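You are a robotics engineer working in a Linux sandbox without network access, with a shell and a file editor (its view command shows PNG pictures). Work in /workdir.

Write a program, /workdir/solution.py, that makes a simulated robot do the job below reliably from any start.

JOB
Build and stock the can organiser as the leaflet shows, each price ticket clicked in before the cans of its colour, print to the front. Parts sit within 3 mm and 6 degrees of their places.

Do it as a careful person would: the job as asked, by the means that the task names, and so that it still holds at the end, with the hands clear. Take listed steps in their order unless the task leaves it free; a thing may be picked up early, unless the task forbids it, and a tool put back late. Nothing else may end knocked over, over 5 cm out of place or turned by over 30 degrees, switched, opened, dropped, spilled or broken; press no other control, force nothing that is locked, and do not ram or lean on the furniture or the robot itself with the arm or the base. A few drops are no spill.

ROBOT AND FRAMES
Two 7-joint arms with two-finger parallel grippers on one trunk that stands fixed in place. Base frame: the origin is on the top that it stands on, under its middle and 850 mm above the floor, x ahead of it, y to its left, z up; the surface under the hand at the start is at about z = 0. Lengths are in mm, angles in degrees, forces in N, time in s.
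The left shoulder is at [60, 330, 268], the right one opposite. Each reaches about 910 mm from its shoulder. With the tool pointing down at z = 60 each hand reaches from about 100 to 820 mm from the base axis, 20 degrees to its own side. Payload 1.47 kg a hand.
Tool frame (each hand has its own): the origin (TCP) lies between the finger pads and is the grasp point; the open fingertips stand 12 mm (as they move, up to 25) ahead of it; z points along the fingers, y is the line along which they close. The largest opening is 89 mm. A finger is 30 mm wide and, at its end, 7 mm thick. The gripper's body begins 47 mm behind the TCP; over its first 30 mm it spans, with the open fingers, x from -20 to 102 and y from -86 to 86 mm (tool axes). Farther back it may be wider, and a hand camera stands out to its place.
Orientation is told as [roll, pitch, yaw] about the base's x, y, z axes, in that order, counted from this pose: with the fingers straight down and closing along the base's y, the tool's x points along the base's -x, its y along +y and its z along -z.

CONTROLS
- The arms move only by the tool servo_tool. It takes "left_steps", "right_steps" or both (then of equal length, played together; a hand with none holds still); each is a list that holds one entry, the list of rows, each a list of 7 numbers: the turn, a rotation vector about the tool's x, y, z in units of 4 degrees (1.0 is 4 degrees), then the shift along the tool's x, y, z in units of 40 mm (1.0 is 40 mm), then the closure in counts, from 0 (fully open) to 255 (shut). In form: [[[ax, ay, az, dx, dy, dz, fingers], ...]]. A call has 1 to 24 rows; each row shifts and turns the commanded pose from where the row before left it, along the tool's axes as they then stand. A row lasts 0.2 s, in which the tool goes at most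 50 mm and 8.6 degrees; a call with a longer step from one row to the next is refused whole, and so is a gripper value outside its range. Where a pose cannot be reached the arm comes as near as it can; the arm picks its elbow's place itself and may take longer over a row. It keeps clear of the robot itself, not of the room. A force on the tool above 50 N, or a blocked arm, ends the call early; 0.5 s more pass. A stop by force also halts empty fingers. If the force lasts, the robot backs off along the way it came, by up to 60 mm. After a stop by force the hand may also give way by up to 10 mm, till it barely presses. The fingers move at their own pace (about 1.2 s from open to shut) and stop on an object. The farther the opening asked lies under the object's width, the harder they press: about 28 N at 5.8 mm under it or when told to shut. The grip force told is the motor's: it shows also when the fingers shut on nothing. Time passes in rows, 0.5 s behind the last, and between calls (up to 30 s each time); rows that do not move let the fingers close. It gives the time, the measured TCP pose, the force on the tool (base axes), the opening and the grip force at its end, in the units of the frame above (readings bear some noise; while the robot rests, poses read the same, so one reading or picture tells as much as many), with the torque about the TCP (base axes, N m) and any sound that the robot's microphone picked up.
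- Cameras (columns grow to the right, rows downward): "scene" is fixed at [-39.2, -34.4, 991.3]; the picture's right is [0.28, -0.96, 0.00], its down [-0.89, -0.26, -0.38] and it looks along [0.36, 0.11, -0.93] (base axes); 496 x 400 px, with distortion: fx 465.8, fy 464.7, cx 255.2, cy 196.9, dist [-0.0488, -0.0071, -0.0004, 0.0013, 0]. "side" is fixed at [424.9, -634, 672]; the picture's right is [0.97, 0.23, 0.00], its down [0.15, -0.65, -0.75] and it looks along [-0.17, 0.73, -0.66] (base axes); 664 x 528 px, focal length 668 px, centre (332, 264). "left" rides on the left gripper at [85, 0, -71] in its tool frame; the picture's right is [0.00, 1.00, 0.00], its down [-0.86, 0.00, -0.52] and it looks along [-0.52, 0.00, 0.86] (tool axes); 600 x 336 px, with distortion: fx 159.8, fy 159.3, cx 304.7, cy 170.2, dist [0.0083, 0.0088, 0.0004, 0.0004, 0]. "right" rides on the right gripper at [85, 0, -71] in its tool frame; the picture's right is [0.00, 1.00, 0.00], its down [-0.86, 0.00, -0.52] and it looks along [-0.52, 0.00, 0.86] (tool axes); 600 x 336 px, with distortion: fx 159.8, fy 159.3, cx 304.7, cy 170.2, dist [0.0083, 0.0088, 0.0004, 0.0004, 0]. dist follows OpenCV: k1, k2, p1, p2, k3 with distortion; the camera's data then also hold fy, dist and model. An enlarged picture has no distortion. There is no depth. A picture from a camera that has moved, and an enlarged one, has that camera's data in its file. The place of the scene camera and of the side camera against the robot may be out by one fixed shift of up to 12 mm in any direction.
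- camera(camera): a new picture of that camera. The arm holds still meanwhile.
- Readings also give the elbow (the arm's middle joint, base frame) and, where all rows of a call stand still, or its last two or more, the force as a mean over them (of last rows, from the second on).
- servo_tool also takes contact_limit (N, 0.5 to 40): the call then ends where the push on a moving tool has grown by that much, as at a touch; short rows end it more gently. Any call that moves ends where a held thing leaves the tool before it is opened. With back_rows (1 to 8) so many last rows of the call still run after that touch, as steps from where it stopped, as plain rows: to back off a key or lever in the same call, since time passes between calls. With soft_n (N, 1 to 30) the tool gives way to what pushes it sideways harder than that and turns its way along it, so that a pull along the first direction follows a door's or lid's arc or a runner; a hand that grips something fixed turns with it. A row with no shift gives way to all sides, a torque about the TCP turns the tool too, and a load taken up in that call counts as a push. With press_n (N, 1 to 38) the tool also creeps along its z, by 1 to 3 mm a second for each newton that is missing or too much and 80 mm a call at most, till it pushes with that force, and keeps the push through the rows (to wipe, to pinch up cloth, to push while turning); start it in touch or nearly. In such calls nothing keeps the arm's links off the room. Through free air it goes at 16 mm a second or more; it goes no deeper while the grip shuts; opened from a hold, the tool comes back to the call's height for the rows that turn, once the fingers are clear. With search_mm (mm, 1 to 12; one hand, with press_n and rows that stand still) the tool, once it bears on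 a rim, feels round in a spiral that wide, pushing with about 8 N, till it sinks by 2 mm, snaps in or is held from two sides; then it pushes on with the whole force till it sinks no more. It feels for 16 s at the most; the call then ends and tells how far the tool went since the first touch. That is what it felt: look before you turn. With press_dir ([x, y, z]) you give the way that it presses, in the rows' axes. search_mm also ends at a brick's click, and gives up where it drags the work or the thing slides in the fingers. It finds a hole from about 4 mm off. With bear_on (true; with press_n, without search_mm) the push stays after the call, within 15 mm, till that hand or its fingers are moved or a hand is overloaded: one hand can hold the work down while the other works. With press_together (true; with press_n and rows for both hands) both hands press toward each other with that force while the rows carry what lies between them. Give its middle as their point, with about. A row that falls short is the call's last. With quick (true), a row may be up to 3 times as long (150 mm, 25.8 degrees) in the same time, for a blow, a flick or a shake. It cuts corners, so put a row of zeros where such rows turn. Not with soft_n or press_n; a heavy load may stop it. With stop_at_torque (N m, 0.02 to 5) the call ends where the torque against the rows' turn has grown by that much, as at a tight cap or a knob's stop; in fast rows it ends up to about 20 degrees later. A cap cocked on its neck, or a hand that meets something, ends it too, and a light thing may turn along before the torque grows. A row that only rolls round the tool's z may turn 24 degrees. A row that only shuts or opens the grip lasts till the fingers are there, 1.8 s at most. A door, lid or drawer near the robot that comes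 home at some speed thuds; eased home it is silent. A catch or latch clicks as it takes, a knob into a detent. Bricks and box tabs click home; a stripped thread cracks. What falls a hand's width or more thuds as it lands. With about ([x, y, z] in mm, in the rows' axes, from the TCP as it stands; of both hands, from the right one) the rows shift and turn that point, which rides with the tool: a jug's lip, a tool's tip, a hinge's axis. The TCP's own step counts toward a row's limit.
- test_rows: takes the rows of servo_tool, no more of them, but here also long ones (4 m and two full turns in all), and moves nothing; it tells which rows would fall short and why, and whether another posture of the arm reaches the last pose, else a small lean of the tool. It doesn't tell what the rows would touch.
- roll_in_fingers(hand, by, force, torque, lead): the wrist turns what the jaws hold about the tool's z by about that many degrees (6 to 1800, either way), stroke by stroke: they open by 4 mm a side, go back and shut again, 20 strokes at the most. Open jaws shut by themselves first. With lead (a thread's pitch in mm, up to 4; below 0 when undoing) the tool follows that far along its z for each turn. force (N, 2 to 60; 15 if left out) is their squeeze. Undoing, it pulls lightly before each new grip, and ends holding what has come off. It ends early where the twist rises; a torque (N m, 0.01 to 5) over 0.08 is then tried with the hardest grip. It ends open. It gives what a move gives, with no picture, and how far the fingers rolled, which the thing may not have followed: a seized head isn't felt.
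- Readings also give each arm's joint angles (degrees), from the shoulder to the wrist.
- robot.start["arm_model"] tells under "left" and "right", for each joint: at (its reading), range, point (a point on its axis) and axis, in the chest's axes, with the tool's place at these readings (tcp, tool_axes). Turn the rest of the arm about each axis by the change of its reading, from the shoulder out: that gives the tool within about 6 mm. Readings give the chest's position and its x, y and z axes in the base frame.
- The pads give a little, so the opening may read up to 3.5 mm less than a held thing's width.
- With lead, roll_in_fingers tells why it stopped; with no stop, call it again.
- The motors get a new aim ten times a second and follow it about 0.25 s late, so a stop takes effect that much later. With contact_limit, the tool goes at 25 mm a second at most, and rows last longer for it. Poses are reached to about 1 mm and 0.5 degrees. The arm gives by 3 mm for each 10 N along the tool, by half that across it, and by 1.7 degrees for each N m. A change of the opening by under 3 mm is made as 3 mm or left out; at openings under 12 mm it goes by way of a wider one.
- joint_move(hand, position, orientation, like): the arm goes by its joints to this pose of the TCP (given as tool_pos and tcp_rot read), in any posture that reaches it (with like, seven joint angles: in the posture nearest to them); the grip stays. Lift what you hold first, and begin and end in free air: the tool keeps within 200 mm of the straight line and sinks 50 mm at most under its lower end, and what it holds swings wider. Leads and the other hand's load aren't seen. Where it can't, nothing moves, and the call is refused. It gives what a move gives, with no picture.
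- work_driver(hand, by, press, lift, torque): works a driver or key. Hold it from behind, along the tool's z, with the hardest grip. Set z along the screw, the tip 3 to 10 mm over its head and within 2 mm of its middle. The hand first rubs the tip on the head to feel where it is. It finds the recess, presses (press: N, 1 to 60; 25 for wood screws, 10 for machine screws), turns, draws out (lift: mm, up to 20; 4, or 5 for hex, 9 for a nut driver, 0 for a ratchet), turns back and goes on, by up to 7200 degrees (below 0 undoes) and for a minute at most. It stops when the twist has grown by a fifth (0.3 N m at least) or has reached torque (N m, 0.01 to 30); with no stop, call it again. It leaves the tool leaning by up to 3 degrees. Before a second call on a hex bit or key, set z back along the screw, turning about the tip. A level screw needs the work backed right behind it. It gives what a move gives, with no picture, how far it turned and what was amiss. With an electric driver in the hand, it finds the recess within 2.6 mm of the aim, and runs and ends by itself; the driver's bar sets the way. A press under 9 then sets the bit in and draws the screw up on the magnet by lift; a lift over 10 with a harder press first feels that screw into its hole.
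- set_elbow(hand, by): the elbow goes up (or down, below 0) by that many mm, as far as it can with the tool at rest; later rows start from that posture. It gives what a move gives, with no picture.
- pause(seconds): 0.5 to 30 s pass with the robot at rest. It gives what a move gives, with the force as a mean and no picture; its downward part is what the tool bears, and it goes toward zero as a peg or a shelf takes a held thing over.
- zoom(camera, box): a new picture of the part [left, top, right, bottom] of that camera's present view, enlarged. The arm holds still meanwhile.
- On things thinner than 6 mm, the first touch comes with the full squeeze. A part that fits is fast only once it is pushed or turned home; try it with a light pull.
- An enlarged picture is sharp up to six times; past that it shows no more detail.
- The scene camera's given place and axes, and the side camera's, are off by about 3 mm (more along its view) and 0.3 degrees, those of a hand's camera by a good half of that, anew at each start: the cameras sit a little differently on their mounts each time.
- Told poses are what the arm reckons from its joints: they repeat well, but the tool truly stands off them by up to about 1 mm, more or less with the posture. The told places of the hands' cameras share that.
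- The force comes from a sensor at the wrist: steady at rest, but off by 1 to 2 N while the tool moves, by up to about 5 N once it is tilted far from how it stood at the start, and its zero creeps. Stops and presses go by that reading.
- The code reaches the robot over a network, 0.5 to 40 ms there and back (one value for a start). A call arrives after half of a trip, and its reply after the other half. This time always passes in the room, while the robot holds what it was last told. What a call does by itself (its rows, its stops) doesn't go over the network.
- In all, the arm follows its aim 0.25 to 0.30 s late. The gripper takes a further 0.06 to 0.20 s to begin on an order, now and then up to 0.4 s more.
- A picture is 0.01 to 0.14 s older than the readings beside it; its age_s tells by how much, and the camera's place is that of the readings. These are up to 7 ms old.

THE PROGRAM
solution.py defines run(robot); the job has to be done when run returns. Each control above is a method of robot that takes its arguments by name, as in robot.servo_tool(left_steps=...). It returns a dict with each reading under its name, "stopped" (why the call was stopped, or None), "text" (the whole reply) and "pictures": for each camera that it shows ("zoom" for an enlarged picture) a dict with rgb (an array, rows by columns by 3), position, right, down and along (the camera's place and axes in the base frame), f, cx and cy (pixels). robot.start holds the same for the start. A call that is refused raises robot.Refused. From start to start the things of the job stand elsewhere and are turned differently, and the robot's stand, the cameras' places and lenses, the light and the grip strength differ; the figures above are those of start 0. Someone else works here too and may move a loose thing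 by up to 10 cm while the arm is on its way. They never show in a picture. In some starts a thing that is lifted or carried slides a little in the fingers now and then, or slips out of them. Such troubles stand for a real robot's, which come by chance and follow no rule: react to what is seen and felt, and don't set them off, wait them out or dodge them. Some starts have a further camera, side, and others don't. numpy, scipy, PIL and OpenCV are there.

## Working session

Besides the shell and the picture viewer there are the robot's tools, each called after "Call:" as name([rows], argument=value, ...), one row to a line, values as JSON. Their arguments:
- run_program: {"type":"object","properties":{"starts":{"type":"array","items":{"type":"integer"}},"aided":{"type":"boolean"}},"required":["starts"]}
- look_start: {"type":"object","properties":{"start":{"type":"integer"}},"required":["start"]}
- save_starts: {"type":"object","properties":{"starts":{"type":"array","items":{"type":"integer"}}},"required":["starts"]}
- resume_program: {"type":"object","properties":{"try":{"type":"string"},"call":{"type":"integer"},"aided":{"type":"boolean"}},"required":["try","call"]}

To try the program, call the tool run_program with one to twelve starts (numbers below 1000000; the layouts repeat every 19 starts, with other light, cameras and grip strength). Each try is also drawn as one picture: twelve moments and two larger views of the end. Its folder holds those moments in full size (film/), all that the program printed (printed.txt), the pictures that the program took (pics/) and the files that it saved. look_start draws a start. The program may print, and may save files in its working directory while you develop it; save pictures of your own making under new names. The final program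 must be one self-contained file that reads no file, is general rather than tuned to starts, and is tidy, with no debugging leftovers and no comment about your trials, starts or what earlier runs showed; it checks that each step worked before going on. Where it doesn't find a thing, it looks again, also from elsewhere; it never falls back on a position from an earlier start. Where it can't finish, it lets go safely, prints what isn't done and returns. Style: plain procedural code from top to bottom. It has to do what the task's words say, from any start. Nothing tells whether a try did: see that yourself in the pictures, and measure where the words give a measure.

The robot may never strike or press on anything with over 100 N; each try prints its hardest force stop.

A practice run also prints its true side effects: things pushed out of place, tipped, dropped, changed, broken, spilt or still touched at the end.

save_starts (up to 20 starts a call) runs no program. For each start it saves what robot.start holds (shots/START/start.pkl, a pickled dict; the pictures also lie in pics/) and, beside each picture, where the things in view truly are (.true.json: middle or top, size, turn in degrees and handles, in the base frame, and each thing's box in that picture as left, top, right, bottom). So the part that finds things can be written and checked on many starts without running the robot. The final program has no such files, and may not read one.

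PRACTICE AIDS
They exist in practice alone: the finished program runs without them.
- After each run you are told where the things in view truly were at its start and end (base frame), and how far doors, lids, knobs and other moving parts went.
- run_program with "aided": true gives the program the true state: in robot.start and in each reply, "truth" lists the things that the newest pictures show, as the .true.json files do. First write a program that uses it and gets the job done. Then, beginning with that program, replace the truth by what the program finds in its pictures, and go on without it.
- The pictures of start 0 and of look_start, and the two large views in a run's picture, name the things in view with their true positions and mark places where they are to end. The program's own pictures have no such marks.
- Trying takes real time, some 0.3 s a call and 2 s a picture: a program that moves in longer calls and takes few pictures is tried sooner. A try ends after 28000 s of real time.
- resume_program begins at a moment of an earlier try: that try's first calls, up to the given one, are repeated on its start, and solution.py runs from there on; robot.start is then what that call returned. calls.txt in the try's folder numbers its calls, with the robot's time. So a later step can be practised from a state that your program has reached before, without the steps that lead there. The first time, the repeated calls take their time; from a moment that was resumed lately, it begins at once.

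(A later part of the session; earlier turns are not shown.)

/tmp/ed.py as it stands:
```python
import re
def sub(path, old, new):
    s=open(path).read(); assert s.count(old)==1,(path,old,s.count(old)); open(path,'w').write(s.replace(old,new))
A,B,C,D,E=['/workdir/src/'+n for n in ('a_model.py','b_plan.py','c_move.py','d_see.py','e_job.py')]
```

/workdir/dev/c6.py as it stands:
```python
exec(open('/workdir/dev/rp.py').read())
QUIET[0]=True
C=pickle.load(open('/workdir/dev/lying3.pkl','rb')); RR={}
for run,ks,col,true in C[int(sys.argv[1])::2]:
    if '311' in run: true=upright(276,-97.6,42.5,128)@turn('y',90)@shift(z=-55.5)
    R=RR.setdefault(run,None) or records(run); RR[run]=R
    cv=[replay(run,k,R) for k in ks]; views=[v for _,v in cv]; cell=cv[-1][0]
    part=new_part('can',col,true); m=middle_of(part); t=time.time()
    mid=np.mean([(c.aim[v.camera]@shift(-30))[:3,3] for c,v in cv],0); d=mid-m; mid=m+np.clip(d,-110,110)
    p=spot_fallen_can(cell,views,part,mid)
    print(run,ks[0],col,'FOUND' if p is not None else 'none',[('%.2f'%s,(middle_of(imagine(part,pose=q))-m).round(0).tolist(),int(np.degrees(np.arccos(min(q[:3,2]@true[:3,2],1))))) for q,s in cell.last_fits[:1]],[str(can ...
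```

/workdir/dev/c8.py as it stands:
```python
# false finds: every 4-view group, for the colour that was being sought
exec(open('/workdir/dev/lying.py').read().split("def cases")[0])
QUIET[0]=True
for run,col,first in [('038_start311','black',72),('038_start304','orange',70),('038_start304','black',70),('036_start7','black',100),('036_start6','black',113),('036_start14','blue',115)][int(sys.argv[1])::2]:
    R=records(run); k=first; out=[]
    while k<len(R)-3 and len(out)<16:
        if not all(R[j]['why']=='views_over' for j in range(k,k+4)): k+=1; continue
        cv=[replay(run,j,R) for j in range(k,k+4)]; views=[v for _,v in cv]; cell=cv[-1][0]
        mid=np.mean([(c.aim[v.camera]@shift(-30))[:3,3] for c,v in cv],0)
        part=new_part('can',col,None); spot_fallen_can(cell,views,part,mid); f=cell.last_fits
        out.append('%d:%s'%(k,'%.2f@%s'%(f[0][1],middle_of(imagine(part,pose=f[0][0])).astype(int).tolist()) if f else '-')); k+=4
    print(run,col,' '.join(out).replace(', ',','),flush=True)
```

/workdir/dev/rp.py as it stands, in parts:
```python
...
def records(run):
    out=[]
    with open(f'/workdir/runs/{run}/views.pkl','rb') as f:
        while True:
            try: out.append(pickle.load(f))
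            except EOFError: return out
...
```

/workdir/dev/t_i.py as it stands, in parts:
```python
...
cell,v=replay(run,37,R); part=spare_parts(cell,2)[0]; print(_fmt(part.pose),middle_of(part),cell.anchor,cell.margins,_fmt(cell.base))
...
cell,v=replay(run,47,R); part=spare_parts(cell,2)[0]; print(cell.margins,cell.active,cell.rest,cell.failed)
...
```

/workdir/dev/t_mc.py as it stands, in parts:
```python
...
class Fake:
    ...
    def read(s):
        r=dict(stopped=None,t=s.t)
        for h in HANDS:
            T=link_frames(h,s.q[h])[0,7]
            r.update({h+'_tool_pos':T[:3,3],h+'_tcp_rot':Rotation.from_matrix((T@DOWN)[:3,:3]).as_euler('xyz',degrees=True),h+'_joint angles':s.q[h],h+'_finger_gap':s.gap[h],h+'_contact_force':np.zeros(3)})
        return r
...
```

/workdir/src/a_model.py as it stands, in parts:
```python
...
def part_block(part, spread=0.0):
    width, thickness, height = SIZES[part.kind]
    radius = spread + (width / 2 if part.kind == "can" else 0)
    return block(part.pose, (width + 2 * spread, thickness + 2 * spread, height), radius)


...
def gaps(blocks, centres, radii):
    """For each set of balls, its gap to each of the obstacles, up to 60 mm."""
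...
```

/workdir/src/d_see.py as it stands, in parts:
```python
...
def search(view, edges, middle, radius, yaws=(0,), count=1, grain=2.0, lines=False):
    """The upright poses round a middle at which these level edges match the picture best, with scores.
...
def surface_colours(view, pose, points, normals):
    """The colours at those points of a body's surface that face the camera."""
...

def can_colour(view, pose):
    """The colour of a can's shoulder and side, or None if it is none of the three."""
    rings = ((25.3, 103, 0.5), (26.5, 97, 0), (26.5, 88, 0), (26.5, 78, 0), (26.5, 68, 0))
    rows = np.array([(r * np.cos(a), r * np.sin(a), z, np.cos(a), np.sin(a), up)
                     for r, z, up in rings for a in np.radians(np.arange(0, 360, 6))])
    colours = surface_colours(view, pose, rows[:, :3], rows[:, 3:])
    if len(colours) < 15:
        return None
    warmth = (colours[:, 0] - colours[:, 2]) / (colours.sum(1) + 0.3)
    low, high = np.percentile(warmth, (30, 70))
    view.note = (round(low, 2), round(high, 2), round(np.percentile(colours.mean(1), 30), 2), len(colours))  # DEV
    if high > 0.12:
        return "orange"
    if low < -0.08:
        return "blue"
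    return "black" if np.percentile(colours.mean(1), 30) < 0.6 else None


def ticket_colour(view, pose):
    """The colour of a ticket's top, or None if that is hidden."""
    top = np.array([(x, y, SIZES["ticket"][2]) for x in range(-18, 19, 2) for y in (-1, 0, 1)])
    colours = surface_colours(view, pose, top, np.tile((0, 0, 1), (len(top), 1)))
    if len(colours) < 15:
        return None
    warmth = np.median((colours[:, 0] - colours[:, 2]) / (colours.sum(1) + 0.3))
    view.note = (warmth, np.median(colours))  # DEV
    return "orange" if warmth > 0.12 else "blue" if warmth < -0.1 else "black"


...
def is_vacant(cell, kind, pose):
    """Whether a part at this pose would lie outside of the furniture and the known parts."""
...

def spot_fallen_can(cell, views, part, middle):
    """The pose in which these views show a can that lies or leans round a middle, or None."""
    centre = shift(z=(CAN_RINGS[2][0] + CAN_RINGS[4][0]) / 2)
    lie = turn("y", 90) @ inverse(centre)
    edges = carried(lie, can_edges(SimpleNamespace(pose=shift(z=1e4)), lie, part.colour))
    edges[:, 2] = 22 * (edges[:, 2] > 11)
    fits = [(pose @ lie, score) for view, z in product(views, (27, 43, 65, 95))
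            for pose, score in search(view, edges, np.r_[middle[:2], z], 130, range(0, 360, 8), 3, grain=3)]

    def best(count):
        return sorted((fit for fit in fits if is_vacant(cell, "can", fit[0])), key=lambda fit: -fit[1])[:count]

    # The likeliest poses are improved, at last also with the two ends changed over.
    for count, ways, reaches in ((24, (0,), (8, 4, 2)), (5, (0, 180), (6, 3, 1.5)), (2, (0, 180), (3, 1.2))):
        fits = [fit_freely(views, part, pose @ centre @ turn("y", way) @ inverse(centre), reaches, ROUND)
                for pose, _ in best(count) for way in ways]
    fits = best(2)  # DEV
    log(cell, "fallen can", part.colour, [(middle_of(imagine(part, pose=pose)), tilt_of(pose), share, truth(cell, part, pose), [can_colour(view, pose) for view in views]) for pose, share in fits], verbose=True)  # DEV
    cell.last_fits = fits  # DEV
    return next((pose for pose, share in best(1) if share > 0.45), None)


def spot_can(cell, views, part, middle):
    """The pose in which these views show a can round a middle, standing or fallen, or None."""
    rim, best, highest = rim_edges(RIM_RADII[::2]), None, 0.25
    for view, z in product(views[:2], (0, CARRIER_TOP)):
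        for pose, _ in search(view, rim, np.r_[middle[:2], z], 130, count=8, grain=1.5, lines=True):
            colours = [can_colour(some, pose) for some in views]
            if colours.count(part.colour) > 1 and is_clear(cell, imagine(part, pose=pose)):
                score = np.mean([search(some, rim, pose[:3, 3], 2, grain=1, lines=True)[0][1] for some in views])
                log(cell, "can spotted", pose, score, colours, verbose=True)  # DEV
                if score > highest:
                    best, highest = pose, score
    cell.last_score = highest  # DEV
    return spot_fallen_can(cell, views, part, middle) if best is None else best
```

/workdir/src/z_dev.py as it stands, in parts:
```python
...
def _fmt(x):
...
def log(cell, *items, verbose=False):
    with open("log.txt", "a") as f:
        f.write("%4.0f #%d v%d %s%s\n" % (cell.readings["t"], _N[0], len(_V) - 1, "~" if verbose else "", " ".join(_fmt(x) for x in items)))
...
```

```bash
cd /workdir && export OMP_NUM_THREADS=1 OPENBLAS_NUM_THREADS=1 && cat > /tmp/a.py <<'EOF'
exec(open('/workdir/dev/rp.py').read())
for run,k,p in (('036_start1',149,(417,6,27)),('036_start4',152,(161,216,27)),('036_start6',167,(466,147,31)),('036_start18',125,(420,79,27)),('036_start7',103,(290,-75,42))):
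    R=records(run); c=SimpleNamespace(**R[k+3]['state']); c0=SimpleNamespace(**R[25]['state'])
    print(run,_fmt(c.base),{n:_fmt(x) for n,x in c.carriers.items()},_fmt(c0.carriers['tray']),[(q.kind,q.colour,_fmt(q.pose)) for q in c.parts if gaps([part_block(q)],np.array([[p]],float),np.zeros(1)).min()<25])
EOF
python3 /tmp/a.py; grep -a "can spotted" runs/03[678]_*/log.txt | awk '{for(i=1;i<=NF;i++) if($i ~ /\|/){s=$(i+1)}; if(s>=0.25) print}' | cut -c6-110 | head -60
```

```text
036_start1 <362.5 50.2 18.0|5.0> {'rack': '<374.3 270.0 -0.0|-13.4>', 'tray': '<293.7 -201.2 0.0|0.2>'} <293.6 -201.0 0.0|0.3> [('tall stop', 'red', '<430.6 -10.7 18.0|-84.9>'), ('can', 'blue', '<399.5 -13.3 18.0|5.4>'), ('divider', 'white', '<373.6 18.0 18.0|-174.9>')]
036_start4 <284.1 311.4 18.0|-5.3> {'rack': '<231.6 557.5 0.0|5.3>', 'tray': '<300.1 -9.7 0.0|0.1>'} <299.8 -7.7 0.0|-0.2> []
036_start6 <400.2 195.4 18.0|2.0> {'rack': '<350.7 519.6 0.0|-3.2>', 'tray': '<342.7 0.2 0.0|3.3>'} <343.5 0.6 0.0|3.5> [('tall stop', 'red', '<464.8 131.3 18.0|-88.1>'), ('tall stop', 'red', '<462.2 197.6 18.0|-88.0>'), ('divider', 'white', '<409.6 162.4 18.0|-178.2>'), ('can', 'blue', '<434.2 130.0 18.0|3.2>')]
036_start18 <288.5 47.1 18.0|-91.5> {'rack': '<306.4 370.1 0.0|3.1>', 'tray': '<299.8 -204.0 0.0|-2.1>'} <299.7 -204.6 0.0|-2.1> []
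036_start7 <319.1 61.1 18.0|7.8> {'rack': '<311.1 418.9 0.0|2.4>', 'tray': '<300.2 -157.9 0.0|-0.6>'} <299.9 -157.3 0.0|-0.2> []
036_start0/log.txt: 482 #375 v87 ~can spotted <384.3 -195.5 0.0|0.0> 0.35 (orange black orange orange)
036_start0/log.txt: 482 #375 v87 ~can spotted <379.8 -195.5 16.0|0.0> 0.60 (orange orange orange orange)
036_start0/log.txt: 482 #375 v87 ~can spotted <378.3 -200.0 0.0|0.0> 0.36 (orange black orange orange)
036_start0/log.txt: 482 #375 v87 ~can spotted <381.3 -195.5 16.0|0.0> 0.60 (orange orange orange orange)
036_start0/log.txt: 539 #418 v97 ~can spotted <383.7 -265.8 0.0|0.0> 0.51 (black blue blue blue)
036_start0/log.txt: 539 #418 v97 ~can spotted <385.2 -267.3 16.0|0.0> 0.64 (blue blue blue blue)
036_start0/log.txt: 539 #418 v97 ~can spotted <382.2 -268.8 0.0|0.0> 0.49 (None blue blue blue)
036_start0/log.txt: 539 #418 v97 ~can spotted <386.7 -267.3 16.0|0.0> 0.64 (black blue blue blue)
036_start0/log.txt: 562 #436 v103 ~can spotted <281.6 -202.1 0.0|0.0> 0.49 (blue blue blue blue)
036_start0/log.txt: 562 #436 v103 ~can spotted <388.1 -271.1 0.0|0.0> 0.44 (blue blue blue blue)
036_start0/log.txt: 562 #436 v103 ~can spotted <280.1 -200.6 16.0|0.0> 0.63 (blue blue blue blue)
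036_start0/log.txt: 562 #436 v103 ~can spotted <379.1 -265.1 16.0|0.0> 0.33 (blue blue blue blue)
036_start0/log.txt: 562 #436 v103 ~can spotted <278.6 -205.1 0.0|0.0> 0.47 (blue blue blue blue)
036_start0/log.txt: 562 #436 v103 ~can spotted <385.1 -269.6 0.0|0.0> 0.47 (blue blue blue blue)
036_start0/log.txt: 562 #436 v103 ~can spotted <281.6 -200.6 16.0|0.0> 0.63 (blue blue blue blue)
036_start0/log.txt: 562 #436 v103 ~can spotted <385.1 -266.6 16.0|0.0> 0.43 (blue blue blue blue)
036_start0/log.txt: 674 #512 v116 ~can spotted <300.2 -49.6 0.0|0.0> 0.55 (orange orange orange black)
036_start0/log.txt: 674 #512 v116 ~can spotted <319.7 59.9 0.0|0.0> 0.32 (orange orange orange orange)
036_start0/log.txt: 674 #512 v116 ~can spotted <298.7 -51.1 16.0|0.0> 0.37 (orange orange orange black)
036_start0/log.txt: 674 #512 v116 ~can spotted <319.7 59.9 16.0|0.0> 0.49 (orange orange orange orange)
036_start0/log.txt: 674 #512 v116 ~can spotted <300.2 -49.6 0.0|0.0> 0.55 (orange orange orange black)
036_start0/log.txt: 674 #512 v116 ~can spotted <316.7 61.4 0.0|0.0> 0.37 (orange orange orange orange)
036_start0/log.txt: 674 #512 v116 ~can spotted <321.2 56.9 16.0|0.0> 0.51 (orange orange orange orange)
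036_start0/log.txt: 712 #543 v123 ~can spotted <299.1 -50.4 0.0|0.0> 0.56 (orange orange orange black)
036_start0/log.txt: 712 #543 v123 ~can spotted <321.6 60.6 0.0|0.0> 0.35 (orange orange orange orange)
036_start0/log.txt: 712 #543 v123 ~can spotted <314.1 59.1 16.0|0.0> 0.43 (orange orange orange black)
036_start0/log.txt: 712 #543 v123 ~can spotted <302.1 -48.9 0.0|0.0> 0.58 (orange black orange black)
036_start0/log.txt: 712 #543 v123 ~can spotted <318.6 62.1 0.0|0.0> 0.42 (orange orange orange orange)
036_start0/log.txt: 712 #543 v123 ~can spotted <320.1 57.6 16.0|0.0> 0.48 (orange orange orange orange)
036_start0/log.txt: 736 #561 v128 ~can spotted <300.0 -51.2 0.0|0.0> 0.53 (orange black orange black)
036_start0/log.txt: 736 #561 v128 ~can spotted <321.0 59.8 0.0|0.0> 0.37 (orange orange orange orange)
036_start0/log.txt: 736 #561 v128 ~can spotted <294.0 -46.7 16.0|0.0> 0.29 (orange black orange black)
036_start0/log.txt: 736 #561 v128 ~can spotted <313.5 58.3 16.0|0.0> 0.41 (orange orange orange black)
036_start0/log.txt: 736 #561 v128 ~can spotted <301.5 -49.7 0.0|0.0> 0.55 (orange black orange black)
036_start0/log.txt: 736 #561 v128 ~can spotted <318.0 61.3 0.0|0.0> 0.40 (orange orange orange orange)
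036_start0/log.txt: 736 #561 v128 ~can spotted <321.0 58.3 16.0|0.0> 0.48 (orange orange orange orange)
036_start0/log.txt: 762 #579 v133 ~can spotted <299.0 -52.1 0.0|0.0> 0.51 (orange orange orange black)
036_start0/log.txt: 762 #579 v133 ~can spotted <321.5 60.4 0.0|0.0> 0.34 (orange orange orange orange)
036_start0/log.txt: 762 #579 v133 ~can spotted <294.5 -47.6 16.0|0.0> 0.27 (orange black orange black)
036_start0/log.txt: 762 #579 v133 ~can spotted <314.0 58.9 16.0|0.0> 0.43 (orange orange orange black)
036_start0/log.txt: 762 #579 v133 ~can spotted <302.0 -50.6 0.0|0.0> 0.56 (orange black orange None)
036_start0/log.txt: 762 #579 v133 ~can spotted <318.5 61.9 0.0|0.0> 0.41 (orange orange orange orange)
036_start0/log.txt: 762 #579 v133 ~can spotted <321.5 58.9 16.0|0.0> 0.45 (orange orange orange orange)
036_start0/log.txt: 785 #597 v138 ~can spotted <318.1 60.2 0.0|0.0> 0.41 (orange orange orange orange)
036_start0/log.txt: 785 #597 v138 ~can spotted <319.6 58.7 16.0|0.0> 0.51 (orange orange orange orange)
036_start0/log.txt: 785 #597 v138 ~can spotted <316.6 60.2 0.0|0.0> 0.41 (orange orange orange orange)
036_start0/log.txt: 785 #597 v138 ~can spotted <321.1 57.2 16.0|0.0> 0.52 (orange orange orange orange)
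036_start0/log.txt: 814 #619 v143 ~can spotted <326.4 -4.7 0.0|0.0> 0.34 (blue orange orange orange)
036_start0/log.txt: 814 #619 v143 ~can spotted <299.4 -52.7 0.0|0.0> 0.42 (black orange orange None)
036_start0/log.txt: 814 #619 v143 ~can spotted <323.4 55.3 0.0|0.0> 0.27 (orange orange orange orange)
036_start0/log.txt: 814 #619 v143 ~can spotted <320.4 56.8 16.0|0.0> 0.56 (orange orange orange orange)
036_start0/log.txt: 814 #619 v143 ~can spotted <315.9 61.3 0.0|0.0> 0.38 (orange orange orange orange)
036_start0/log.txt: 814 #619 v143 ~can spotted <296.4 -52.7 0.0|0.0> 0.39 (black orange orange None)
036_start0/log.txt: 814 #619 v143 ~can spotted <320.4 58.3 16.0|0.0> 0.57 (orange orange orange orange)
036_start0/log.txt: 873 #664 v153 ~can spotted <386.5 -269.1 0.0|0.0> 0.48 (blue blue blue blue)
036_start0/log.txt: 873 #664 v153 ~can spotted <386.5 -269.1 16.0|0.0> 0.48 (blue blue blue blue)
036_start0/log.txt: 873 #664 v153 ~can spotted <383.5 -267.6 0.0|0.0> 0.48 (blue blue blue blue)
036_start0/log.txt: 873 #664 v153 ~can spotted <385.0 -266.1 16.0|0.0> 0.48 (blue blue blue blue)
036_start0/log.txt:1038 #792 v189 ~can spotted <260.6 -90.4 0.0|0.0> 0.29 (black black black black)
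036_start0/log.txt:1083 #825 v194 ~can spotted <321.0 -3.6 16.0|0.0> 0.53 (blue black blue black)
```

```bash
cd /workdir && python3 - <<'EOF'
import glob,re,collections
for f in sorted(glob.glob('runs/03[0-8]_*/log.txt')):
    best=collections.OrderedDict()
    for l in open(f,errors='ignore'):
        m=re.search(r'v(\d+) ~can spotted <(\S+) (\S+) (\S+)\|\S+ (\S+)',l)
        if m:
            s=float(m.group(5))
            if s>best.get(m.group(1),(0,))[0]: best[m.group(1)]=(s,int(float(m.group(2))),int(float(m.group(3))),int(float(m.group(4))))
    if best: print(f[5:-8],' '.join('%.2f'%b[0] if b[0]>.42 else '[%s:%.2f@%d,%d,%d]'%(k,*b) for k,b in best.items() if b[0]>.24))
EOF
```

```text
030_start141 0.59
036_start0 0.60 0.64 0.63 0.55 0.58 0.55 0.56 0.52 0.57 0.48 [189:0.29@260,-90,0] 0.53
036_start1 0.53 0.58 [152:0.29@289,52,0] [161:0.40@292,-31,16]
036_start12 0.70 0.67 0.48 0.60 0.60 0.62 0.57 0.63
036_start14 0.64 0.64 0.66 0.52 [118:0.41@367,102,16] 0.61 0.58 0.56
036_start18 0.65 0.55 0.57
036_start4 0.69 0.62 0.59 0.60 0.46 0.59 0.59 0.59 0.59 0.57 0.58 0.53 0.61
036_start6 0.58 0.69 [116:0.39@361,264,0] [122:0.36@361,252,0] [128:0.36@362,252,0] [134:0.33@362,252,0] [140:0.35@362,252,0] [146:0.36@362,254,0] [152:0.36@362,254,0] [158:0.34@362,252,0] [165:0.33@363,257,0]
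036_start7 0.64 0.56 0.43 0.50 0.52
037_start0 0.56 0.52
037_start12 0.56 0.58
037_start4 0.61 0.60
037_start6 0.53 0.56
037_start7 [90:0.25@325,31,0]
038_start304 
038_start311 [127:0.27@-5,5,0]
```

```bash
cd /workdir && export OMP_NUM_THREADS=1 OPENBLAS_NUM_THREADS=1 && python3 - <<'EOF'
exec(open('/tmp/ed.py').read())
sub(D,'None, 0.25\n','None, 0.35\n')
sub(D,'''    cell.last_score = highest  # DEV
''','')
sub(D,'''def can_colour(view, pose):
    """The colour of a can's shoulder and side, or None if it is none of the three."""
    rings = ((25.3, 103, 0.5), (26.5, 97, 0), (26.5, 88, 0), (26.5, 78, 0), (26.5, 68, 0))
    rows = np.array([(r * np.cos(a), r * np.sin(a), z, np.cos(a), np.sin(a), up)
                     for r, z, up in rings for a in np.radians(np.arange(0, 360, 6))])
    colours = surface_colours(view, pose, rows[:, :3], rows[:, 3:])
    if len(colours) < 15:
        return None
    warmth = (colours[:, 0] - colours[:, 2]) / (colours.sum(1) + 0.3)
    low, high = np.percentile(warmth, (30, 70))
''','''def ring_colours(view, pose, heights):
    """The colours round a can at these heights, as far as the view shows them."""
    rows = np.array([(r * np.cos(a), r * np.sin(a), z, np.cos(a), np.sin(a), 0.5 * (z > 100))
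                     for z, r in zip(heights, np.interp(heights, (97, 103), (26.5, 25.3)))
                     for a in np.radians(np.arange(0, 360, 6))])
    return surface_colours(view, pose, rows[:, :3], rows[:, 3:])


def warmth(colours):
    return (colours[:, 0] - colours[:, 2]) / (colours.sum(1) + 0.3)


def colour_name(colours):
    """Which of the lanes' colours most of these are, or None if they are too few."""
    if len(colours) < 15:
        return None
    typical = np.median(warmth(colours))
    return "orange" if typical > 0.12 else "blue" if typical < -0.1 else "black"


def can_colour(view, pose):
    """The colour of a standing can's shoulder and side, or None if it is none of the three."""
    colours = ring_colours(view, pose, (103, 97, 88, 78, 68))
    if len(colours) < 15:
        return None
    low, high = np.percentile(warmth(colours), (30, 70))
''')
sub(D,'''    colours = surface_colours(view, pose, top, np.tile((0, 0, 1), (len(top), 1)))
    if len(colours) < 15:
        return None
    warmth = np.median((colours[:, 0] - colours[:, 2]) / (colours.sum(1) + 0.3))
    view.note = (warmth, np.median(colours))  # DEV
    return "orange" if warmth > 0.12 else "blue" if warmth < -0.1 else "black"
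''','''    return colour_name(surface_colours(view, pose, top, np.tile((0, 0, 1), (len(top), 1))))
''')
sub(D,'''def spot_fallen_can(''','''def may_be_can(cell, views, colour, pose):
    """Whether a fallen can has room at this pose, and the views show a bare foot and a sleeve of its colour."""
    foot, sleeve = (np.concatenate([ring_colours(view, pose, heights) for view in views])
                    for heights in ((11, 14), (22, 36, 44, 52, 60)))
    if colour_name(sleeve) != colour or len(foot) < 15 or not is_vacant(cell, "can", pose):
        return False
    return np.median(foot.min(1)) > 1.5 * np.median(sleeve.min(1))


def spot_fallen_can(''')
sub(D,'''        return sorted((fit for fit in fits if is_vacant(cell, "can", fit[0])), key=lambda fit: -fit[1])[:count]
''','''        likely = [fit for fit in fits if may_be_can(cell, views, part.colour, fit[0])]
        return sorted(likely, key=lambda fit: -fit[1])[:count]
''')
EOF
(python3 dev/c6.py 0 > /tmp/ca.txt 2>&1 & python3 dev/c6.py 1 > /tmp/cb.txt 2>&1; wait); cat /tmp/ca.txt /tmp/cb.txt | sort | tr -d "'," | awk '{print $1,$2,$3,$4,$5,$6,$7,$8,$9,$NF}' | sed 's/\.0\b//g; s/_start/_/' | grep -vE "FOUND \[\(0\.[5-9][0-9] \[-?[0-3] -?[0-3] -?[0-3]\] [0-3]\)"
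```

```text
036_0 191 black FOUND [(0.60 [-154 -122 16] 55)] 10s
036_1 149 orange none [] 6s    6s
036_12 105 orange FOUND [(0.47 [4 -8 5] 174)] 7s
036_12 109 orange none [(0.26 [-4 2 6] 160)] 7s
036_12 135 orange FOUND [(0.79 [-88 140 2] 3)] 9s
036_12 139 orange FOUND [(0.74 [-88 140 2] 3)] 10s
036_12 143 orange FOUND [(0.74 [90 -140 1] 2)] 9s
036_12 162 orange FOUND [(0.72 [-170 124 18] 5)] 9s
036_12 167 orange none [(0.20 [-0 -21 42] 177)] 7s
036_4 171 black none [(0.27 [82 -30 16] 149)] 10s
036_6 167 blue none [(0.22 [2 -7 33] 10)] 7s
036_6 175 blue none [] 5s    5s
036_6 179 blue none [] 5s    5s
```

```bash
cd /workdir && export OMP_NUM_THREADS=1 OPENBLAS_NUM_THREADS=1 && (python3 dev/c8.py 0 > /tmp/ca.txt 2>&1 & python3 dev/c8.py 1 > /tmp/cb.txt 2>&1; wait); cat /tmp/ca.txt /tmp/cb.txt; cat dev/t_mc.py
```

```text
038_start311 black 72:0.57@[276,-97,43] 76:0.58@[276,-97,43] 80:0.53@[276,-98,44] 84:0.63@[276,-97,42] 88:- 92:0.62@[276,-97,42] 96:0.34@[392,34,20] 100:- 104:0.46@[296,165,41] 108:0.18@[215,-222,49] 112:- 116:0.25@[202,-73,4] 120:0.40@[307,166,37] 124:0.27@[42,0,100]
038_start304 black 70:0.32@[282,-66,22] 74:0.37@[283,-65,21] 78:0.41@[278,53,57] 82:0.31@[280,-66,24] 86:0.43@[283,52,75] 90:0.23@[161,-108,22] 94:0.32@[238,-4,108] 98:0.16@[235,-305,78] 102:0.23@[333,-90,85] 106:- 110:0.27@[365,-5,29] 114:0.50@[280,123,26] 118:0.43@[265,124,34] 122:0.09@[259,-390,74] 126:0.31@[25,-2,93] 130:-
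036_start6 black 113:0.29@[301,263,66] 118:0.37@[330,261,47] 124:0.32@[330,262,59] 130:0.31@[303,265,66] 136:0.33@[318,263,19] 142:0.32@[307,194,51] 148:0.31@[329,263,45] 154:0.30@[333,263,97] 161:0.33@[318,263,18] 167:0.27@[282,214,53] 171:- 175:0.34@[312,265,67] 179:0.22@[315,132,97] 185:0.56@[439,-34,43] 189:0.58@[438,-34,43] 193:0.54@[438,-34,43]
038_start304 orange 70:0.67@[198,-77,35] 74:0.70@[197,-77,34] 78:0.70@[197,-76,34] 82:0.25@[209,-77,35] 86:0.19@[214,-85,62] 90:0.80@[197,-77,34] 94:0.76@[197,-76,33] 98:- 102:- 106:- 110:- 114:- 118:- 122:- 126:- 130:-
036_start7 black 103:0.45@[311,37,69] 112:0.23@[222,-232,23] 116:0.22@[221,-233,24] 120:0.26@[215,-74,19] 124:0.29@[320,-69,33] 130:0.34@[320,33,55] 135:0.42@[319,32,44] 145:0.30@[304,25,83]
036_start14 blue 115:- 122:- 131:- 140:- 149:-
# kinematic dry run of the job logic on random layouts: t_mc.py first last
import sys,glob,pickle,time,traceback
import numpy as np
exec(''.join(open(f).read() for f in sorted(glob.glob('/workdir/src/[a-e]_*.py'))))
_d=open('/workdir/src/z_dev.py').read(); exec(_d[:_d.index('def log(')])
LOG=[]
def log(cell,*items,verbose=False): LOG.append(' '.join(_fmt(x) for x in items))
def truth(*a): return ''
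START=pickle.load(open('/workdir/shots/0/start.pkl','rb'))
class Fake:
    class Refused(Exception): pass
    def __init__(s):
        s.q={h:np.array(START[h+'_joint angles'],float) for h in HANDS}; s.gap={h:88.7 for h in HANDS}; s.t=0; s.min={h:0 for h in HANDS}
        s.start={**START,**s.read()}
    def read(s):
        r=dict(stopped=None,t=s.t)
        for h in HANDS:
            T=link_frames(h,s.q[h])[0,7]
            r.update({h+'_tool_pos':T[:3,3],h+'_tcp_rot':Rotation.from_matrix((T@DOWN)[:3,:3]).as_euler('xyz',degrees=True),h+'_joint angles':s.q[h],h+'_finger_gap':s.gap[h],h+'_contact_force':np.zeros(3)})
        return r
    def joint_move(s,hand,position,orientation,like):
        s.t+=np.abs(s.q[hand]-like).max()/45+.5; s.q[hand]=np.array(like); return s.read()
    def pause(s,seconds): return s.read()
    def servo_tool(s,left_steps=None,right_steps=None,**k):
        h='left' if left_steps else 'right'; T=link_frames(h,s.q[h])[0,7]
        for row in (left_steps or right_steps)[0]:
            T=T@nudge([*np.multiply(row[3:6],40),*np.multiply(row[:3],4)]); s.t+=.2
            s.q[h]=np.clip(follow(h,[s.q[h]],T,3)[0][0],JOINT_LOW,JOINT_HIGH)
            g=FULL_GAP-row[6]*GAP_PER_COUNT
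            if g>s.min[h]: s.min[h]=0
            s.gap[h]=max(g,s.min[h])
        s.t+=.5
        return s.read()
def shut_on(cell,hand,width):
    cell.robot.min[hand]=width; set_fingers(cell,hand,0); return True
def insert(cell,hand,seat,click):
    return come_down(cell,hand,seat@inverse(cell.held[hand].in_hand),36,0) is not None
def see_part(cell,part):
    if part.step is not None and part.kind=='can' and not hasattr(part,'y0'): part.y0=round(float(wrapped(yaw_of(part.pose)-yaw_of(cell.base))))
    if part.step is not None: part.pose=seat_pose(cell.base,part.step)@shift(*RNG.normal(0,0.75 if part.kind=='can' else .3,2))@turn('z',RNG.normal(0,.3))
    return True
def see_base(cell): return True
def look(*a): return SimpleNamespace(calibrated=True)
def fit_base(cell,view,pose,*a): return pose,1
def camera_correction(*a): return np.eye(4)
def measure_part(view,part): return part.pose
def make(seed):
    cell,S=make0(seed); add_carriers(cell); return cell,S
def add_carriers(cell):
    T=np.array([p.pose for p in cell.parts if p.kind=='ticket'])
    cell.carriers={'rack':upright(*cell.anchor,yaw_of([p.pose for p in cell.parts if p.kind=='divider'][0])),'tray':upright(*np.median(T[:,:2,3],0),0,np.median(yaw_of(T))+90)@shift(100)}
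def make0(seed):
    global RNG
    r=RNG=np.random.default_rng(seed); cell=new_cell(Fake())
    if seed>=1900:
        k,anchor,base,parts=pickle.load(open('/workdir/v/layouts.pkl','rb'))[seed%19]
        J=shift(*r.uniform(-6,6,2)); J2=shift(*r.uniform(-2,2,2))@J; a=shift(*anchor); J=J@a@turn('z',r.uniform(-.5,.5))@inverse(a)
        cell.anchor=transform(J,[anchor])[0]; cell.base=J2@base; cell.parts=[new_part(k,c,(J if k in PLATES else J2)@p) for k,c,p in parts]
        return cell,seed%19
    S=np.array([r.choice([0,0,50]),r.choice([0,50,100,150,200,200])])
    rack=upright(*(S+(308,307)+r.uniform(-1,1,2)*(15,12)),16,r.uniform(-5,5))
    cell.anchor=rack[:3,3]*(1,1,0)
    cell.parts=[new_part(k,c,rack@upright(x,y,0,yaw)) for k,c,x,y,yaw in RACK_SLOTS]
    yaw=r.choice([0,0,0,90,-90,180])+r.uniform(-1,1)*r.choice([5,14])
    cell.base=upright(*(S+(r.uniform(190,340),r.uniform(35,72))),18,yaw)
    tray=upright(*(S+(300,-207)+r.uniform(-1,1,2)*(12,8)),16,r.uniform(-5,5))
    for c,x,y in (('black',-20,-72),('black',80,72),('orange',-20,72),('orange',80,0),('blue',-20,0),('blue',80,-72)):
        j=r.uniform(-17,17,2)*(r.random()<.3)*(y>0); j[1]=abs(j[1])
        cell.parts.append(new_part('can',c,tray@upright(x+j[0],y+j[1],0,r.uniform(-180,180))))
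    for c,y in (('blue',72),('black',0),('orange',-72)): cell.parts.append(new_part('ticket',c,tray@upright(-100,y,0,-90)))
    return cell,S
if __name__=='__main__':
  for seed in (range(int(sys.argv[1]),int(sys.argv[2])) if len(sys.argv)==3 else [int(sys.argv[1])]):
    cell,S=make(seed); LOG.clear(); t0=time.time(); b0=cell.base; res='ok'
    try:
        raised = cell.aim["right"].copy(); raised[[0, 2], 3] = 380, 370; servo(cell,'right',(raised,45))
        cell.rest={h:rest_posture(cell,h) for h in HANDS}
        calibrate(cell,'right'); n=len(list(islice(views_over(cell,cell.anchor+(-10,-514,66),(270,270,0)),2))); calibrate(cell,'left')
        if n<2 or len(cell.corrections)<2: res='SURVEY %d %s'%(n,list(cell.corrections))
        do_job(cell)
        for p in cell.parts:
            if p.kind=='tall stop':
                p.pose=seat_pose(cell.base,p.step)@turn('x',-5)
                if not push_upright(cell,p): LOG.append('NO PUSH %d %s'%(p.step,np.allclose(p.pose,seat_pose(cell.base,p.step))))
    except RuntimeError as e: res='FAIL %s step %s'%(e,open_steps(cell)[:1])
    except Exception: res='CRASH '+traceback.format_exc()
    notes=[l[:40] for l in LOG if any(w in l for w in('NO ','SHORT','FAILED','HANDED','fallen'))]
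    costs=[float(l.split('cost ')[1].split()[0]) for l in LOG if ' cost ' in l]
    print(seed,res,'S',S,'base',_fmt(b0),'slid %.0f'%(cell.base[0,3]-b0[0,3]),'x%d'%sum('slid (' in l for l in LOG),'maxcost %.0f'%max(costs or [0]),'stopovers',sum(' cost ' in l and l.endswith('>') for l in LOG),'t %.0f cpu %.0f'%(cell.robot.t,time.time()-t0),[p.y0 for p in cell.parts if getattr(p,'y0',0)],notes[:4],flush=True)
    if len(sys.argv)==2: print('\n'.join(l for l in LOG if not any(w in l for w in('reached','let go','check','load'))))
```

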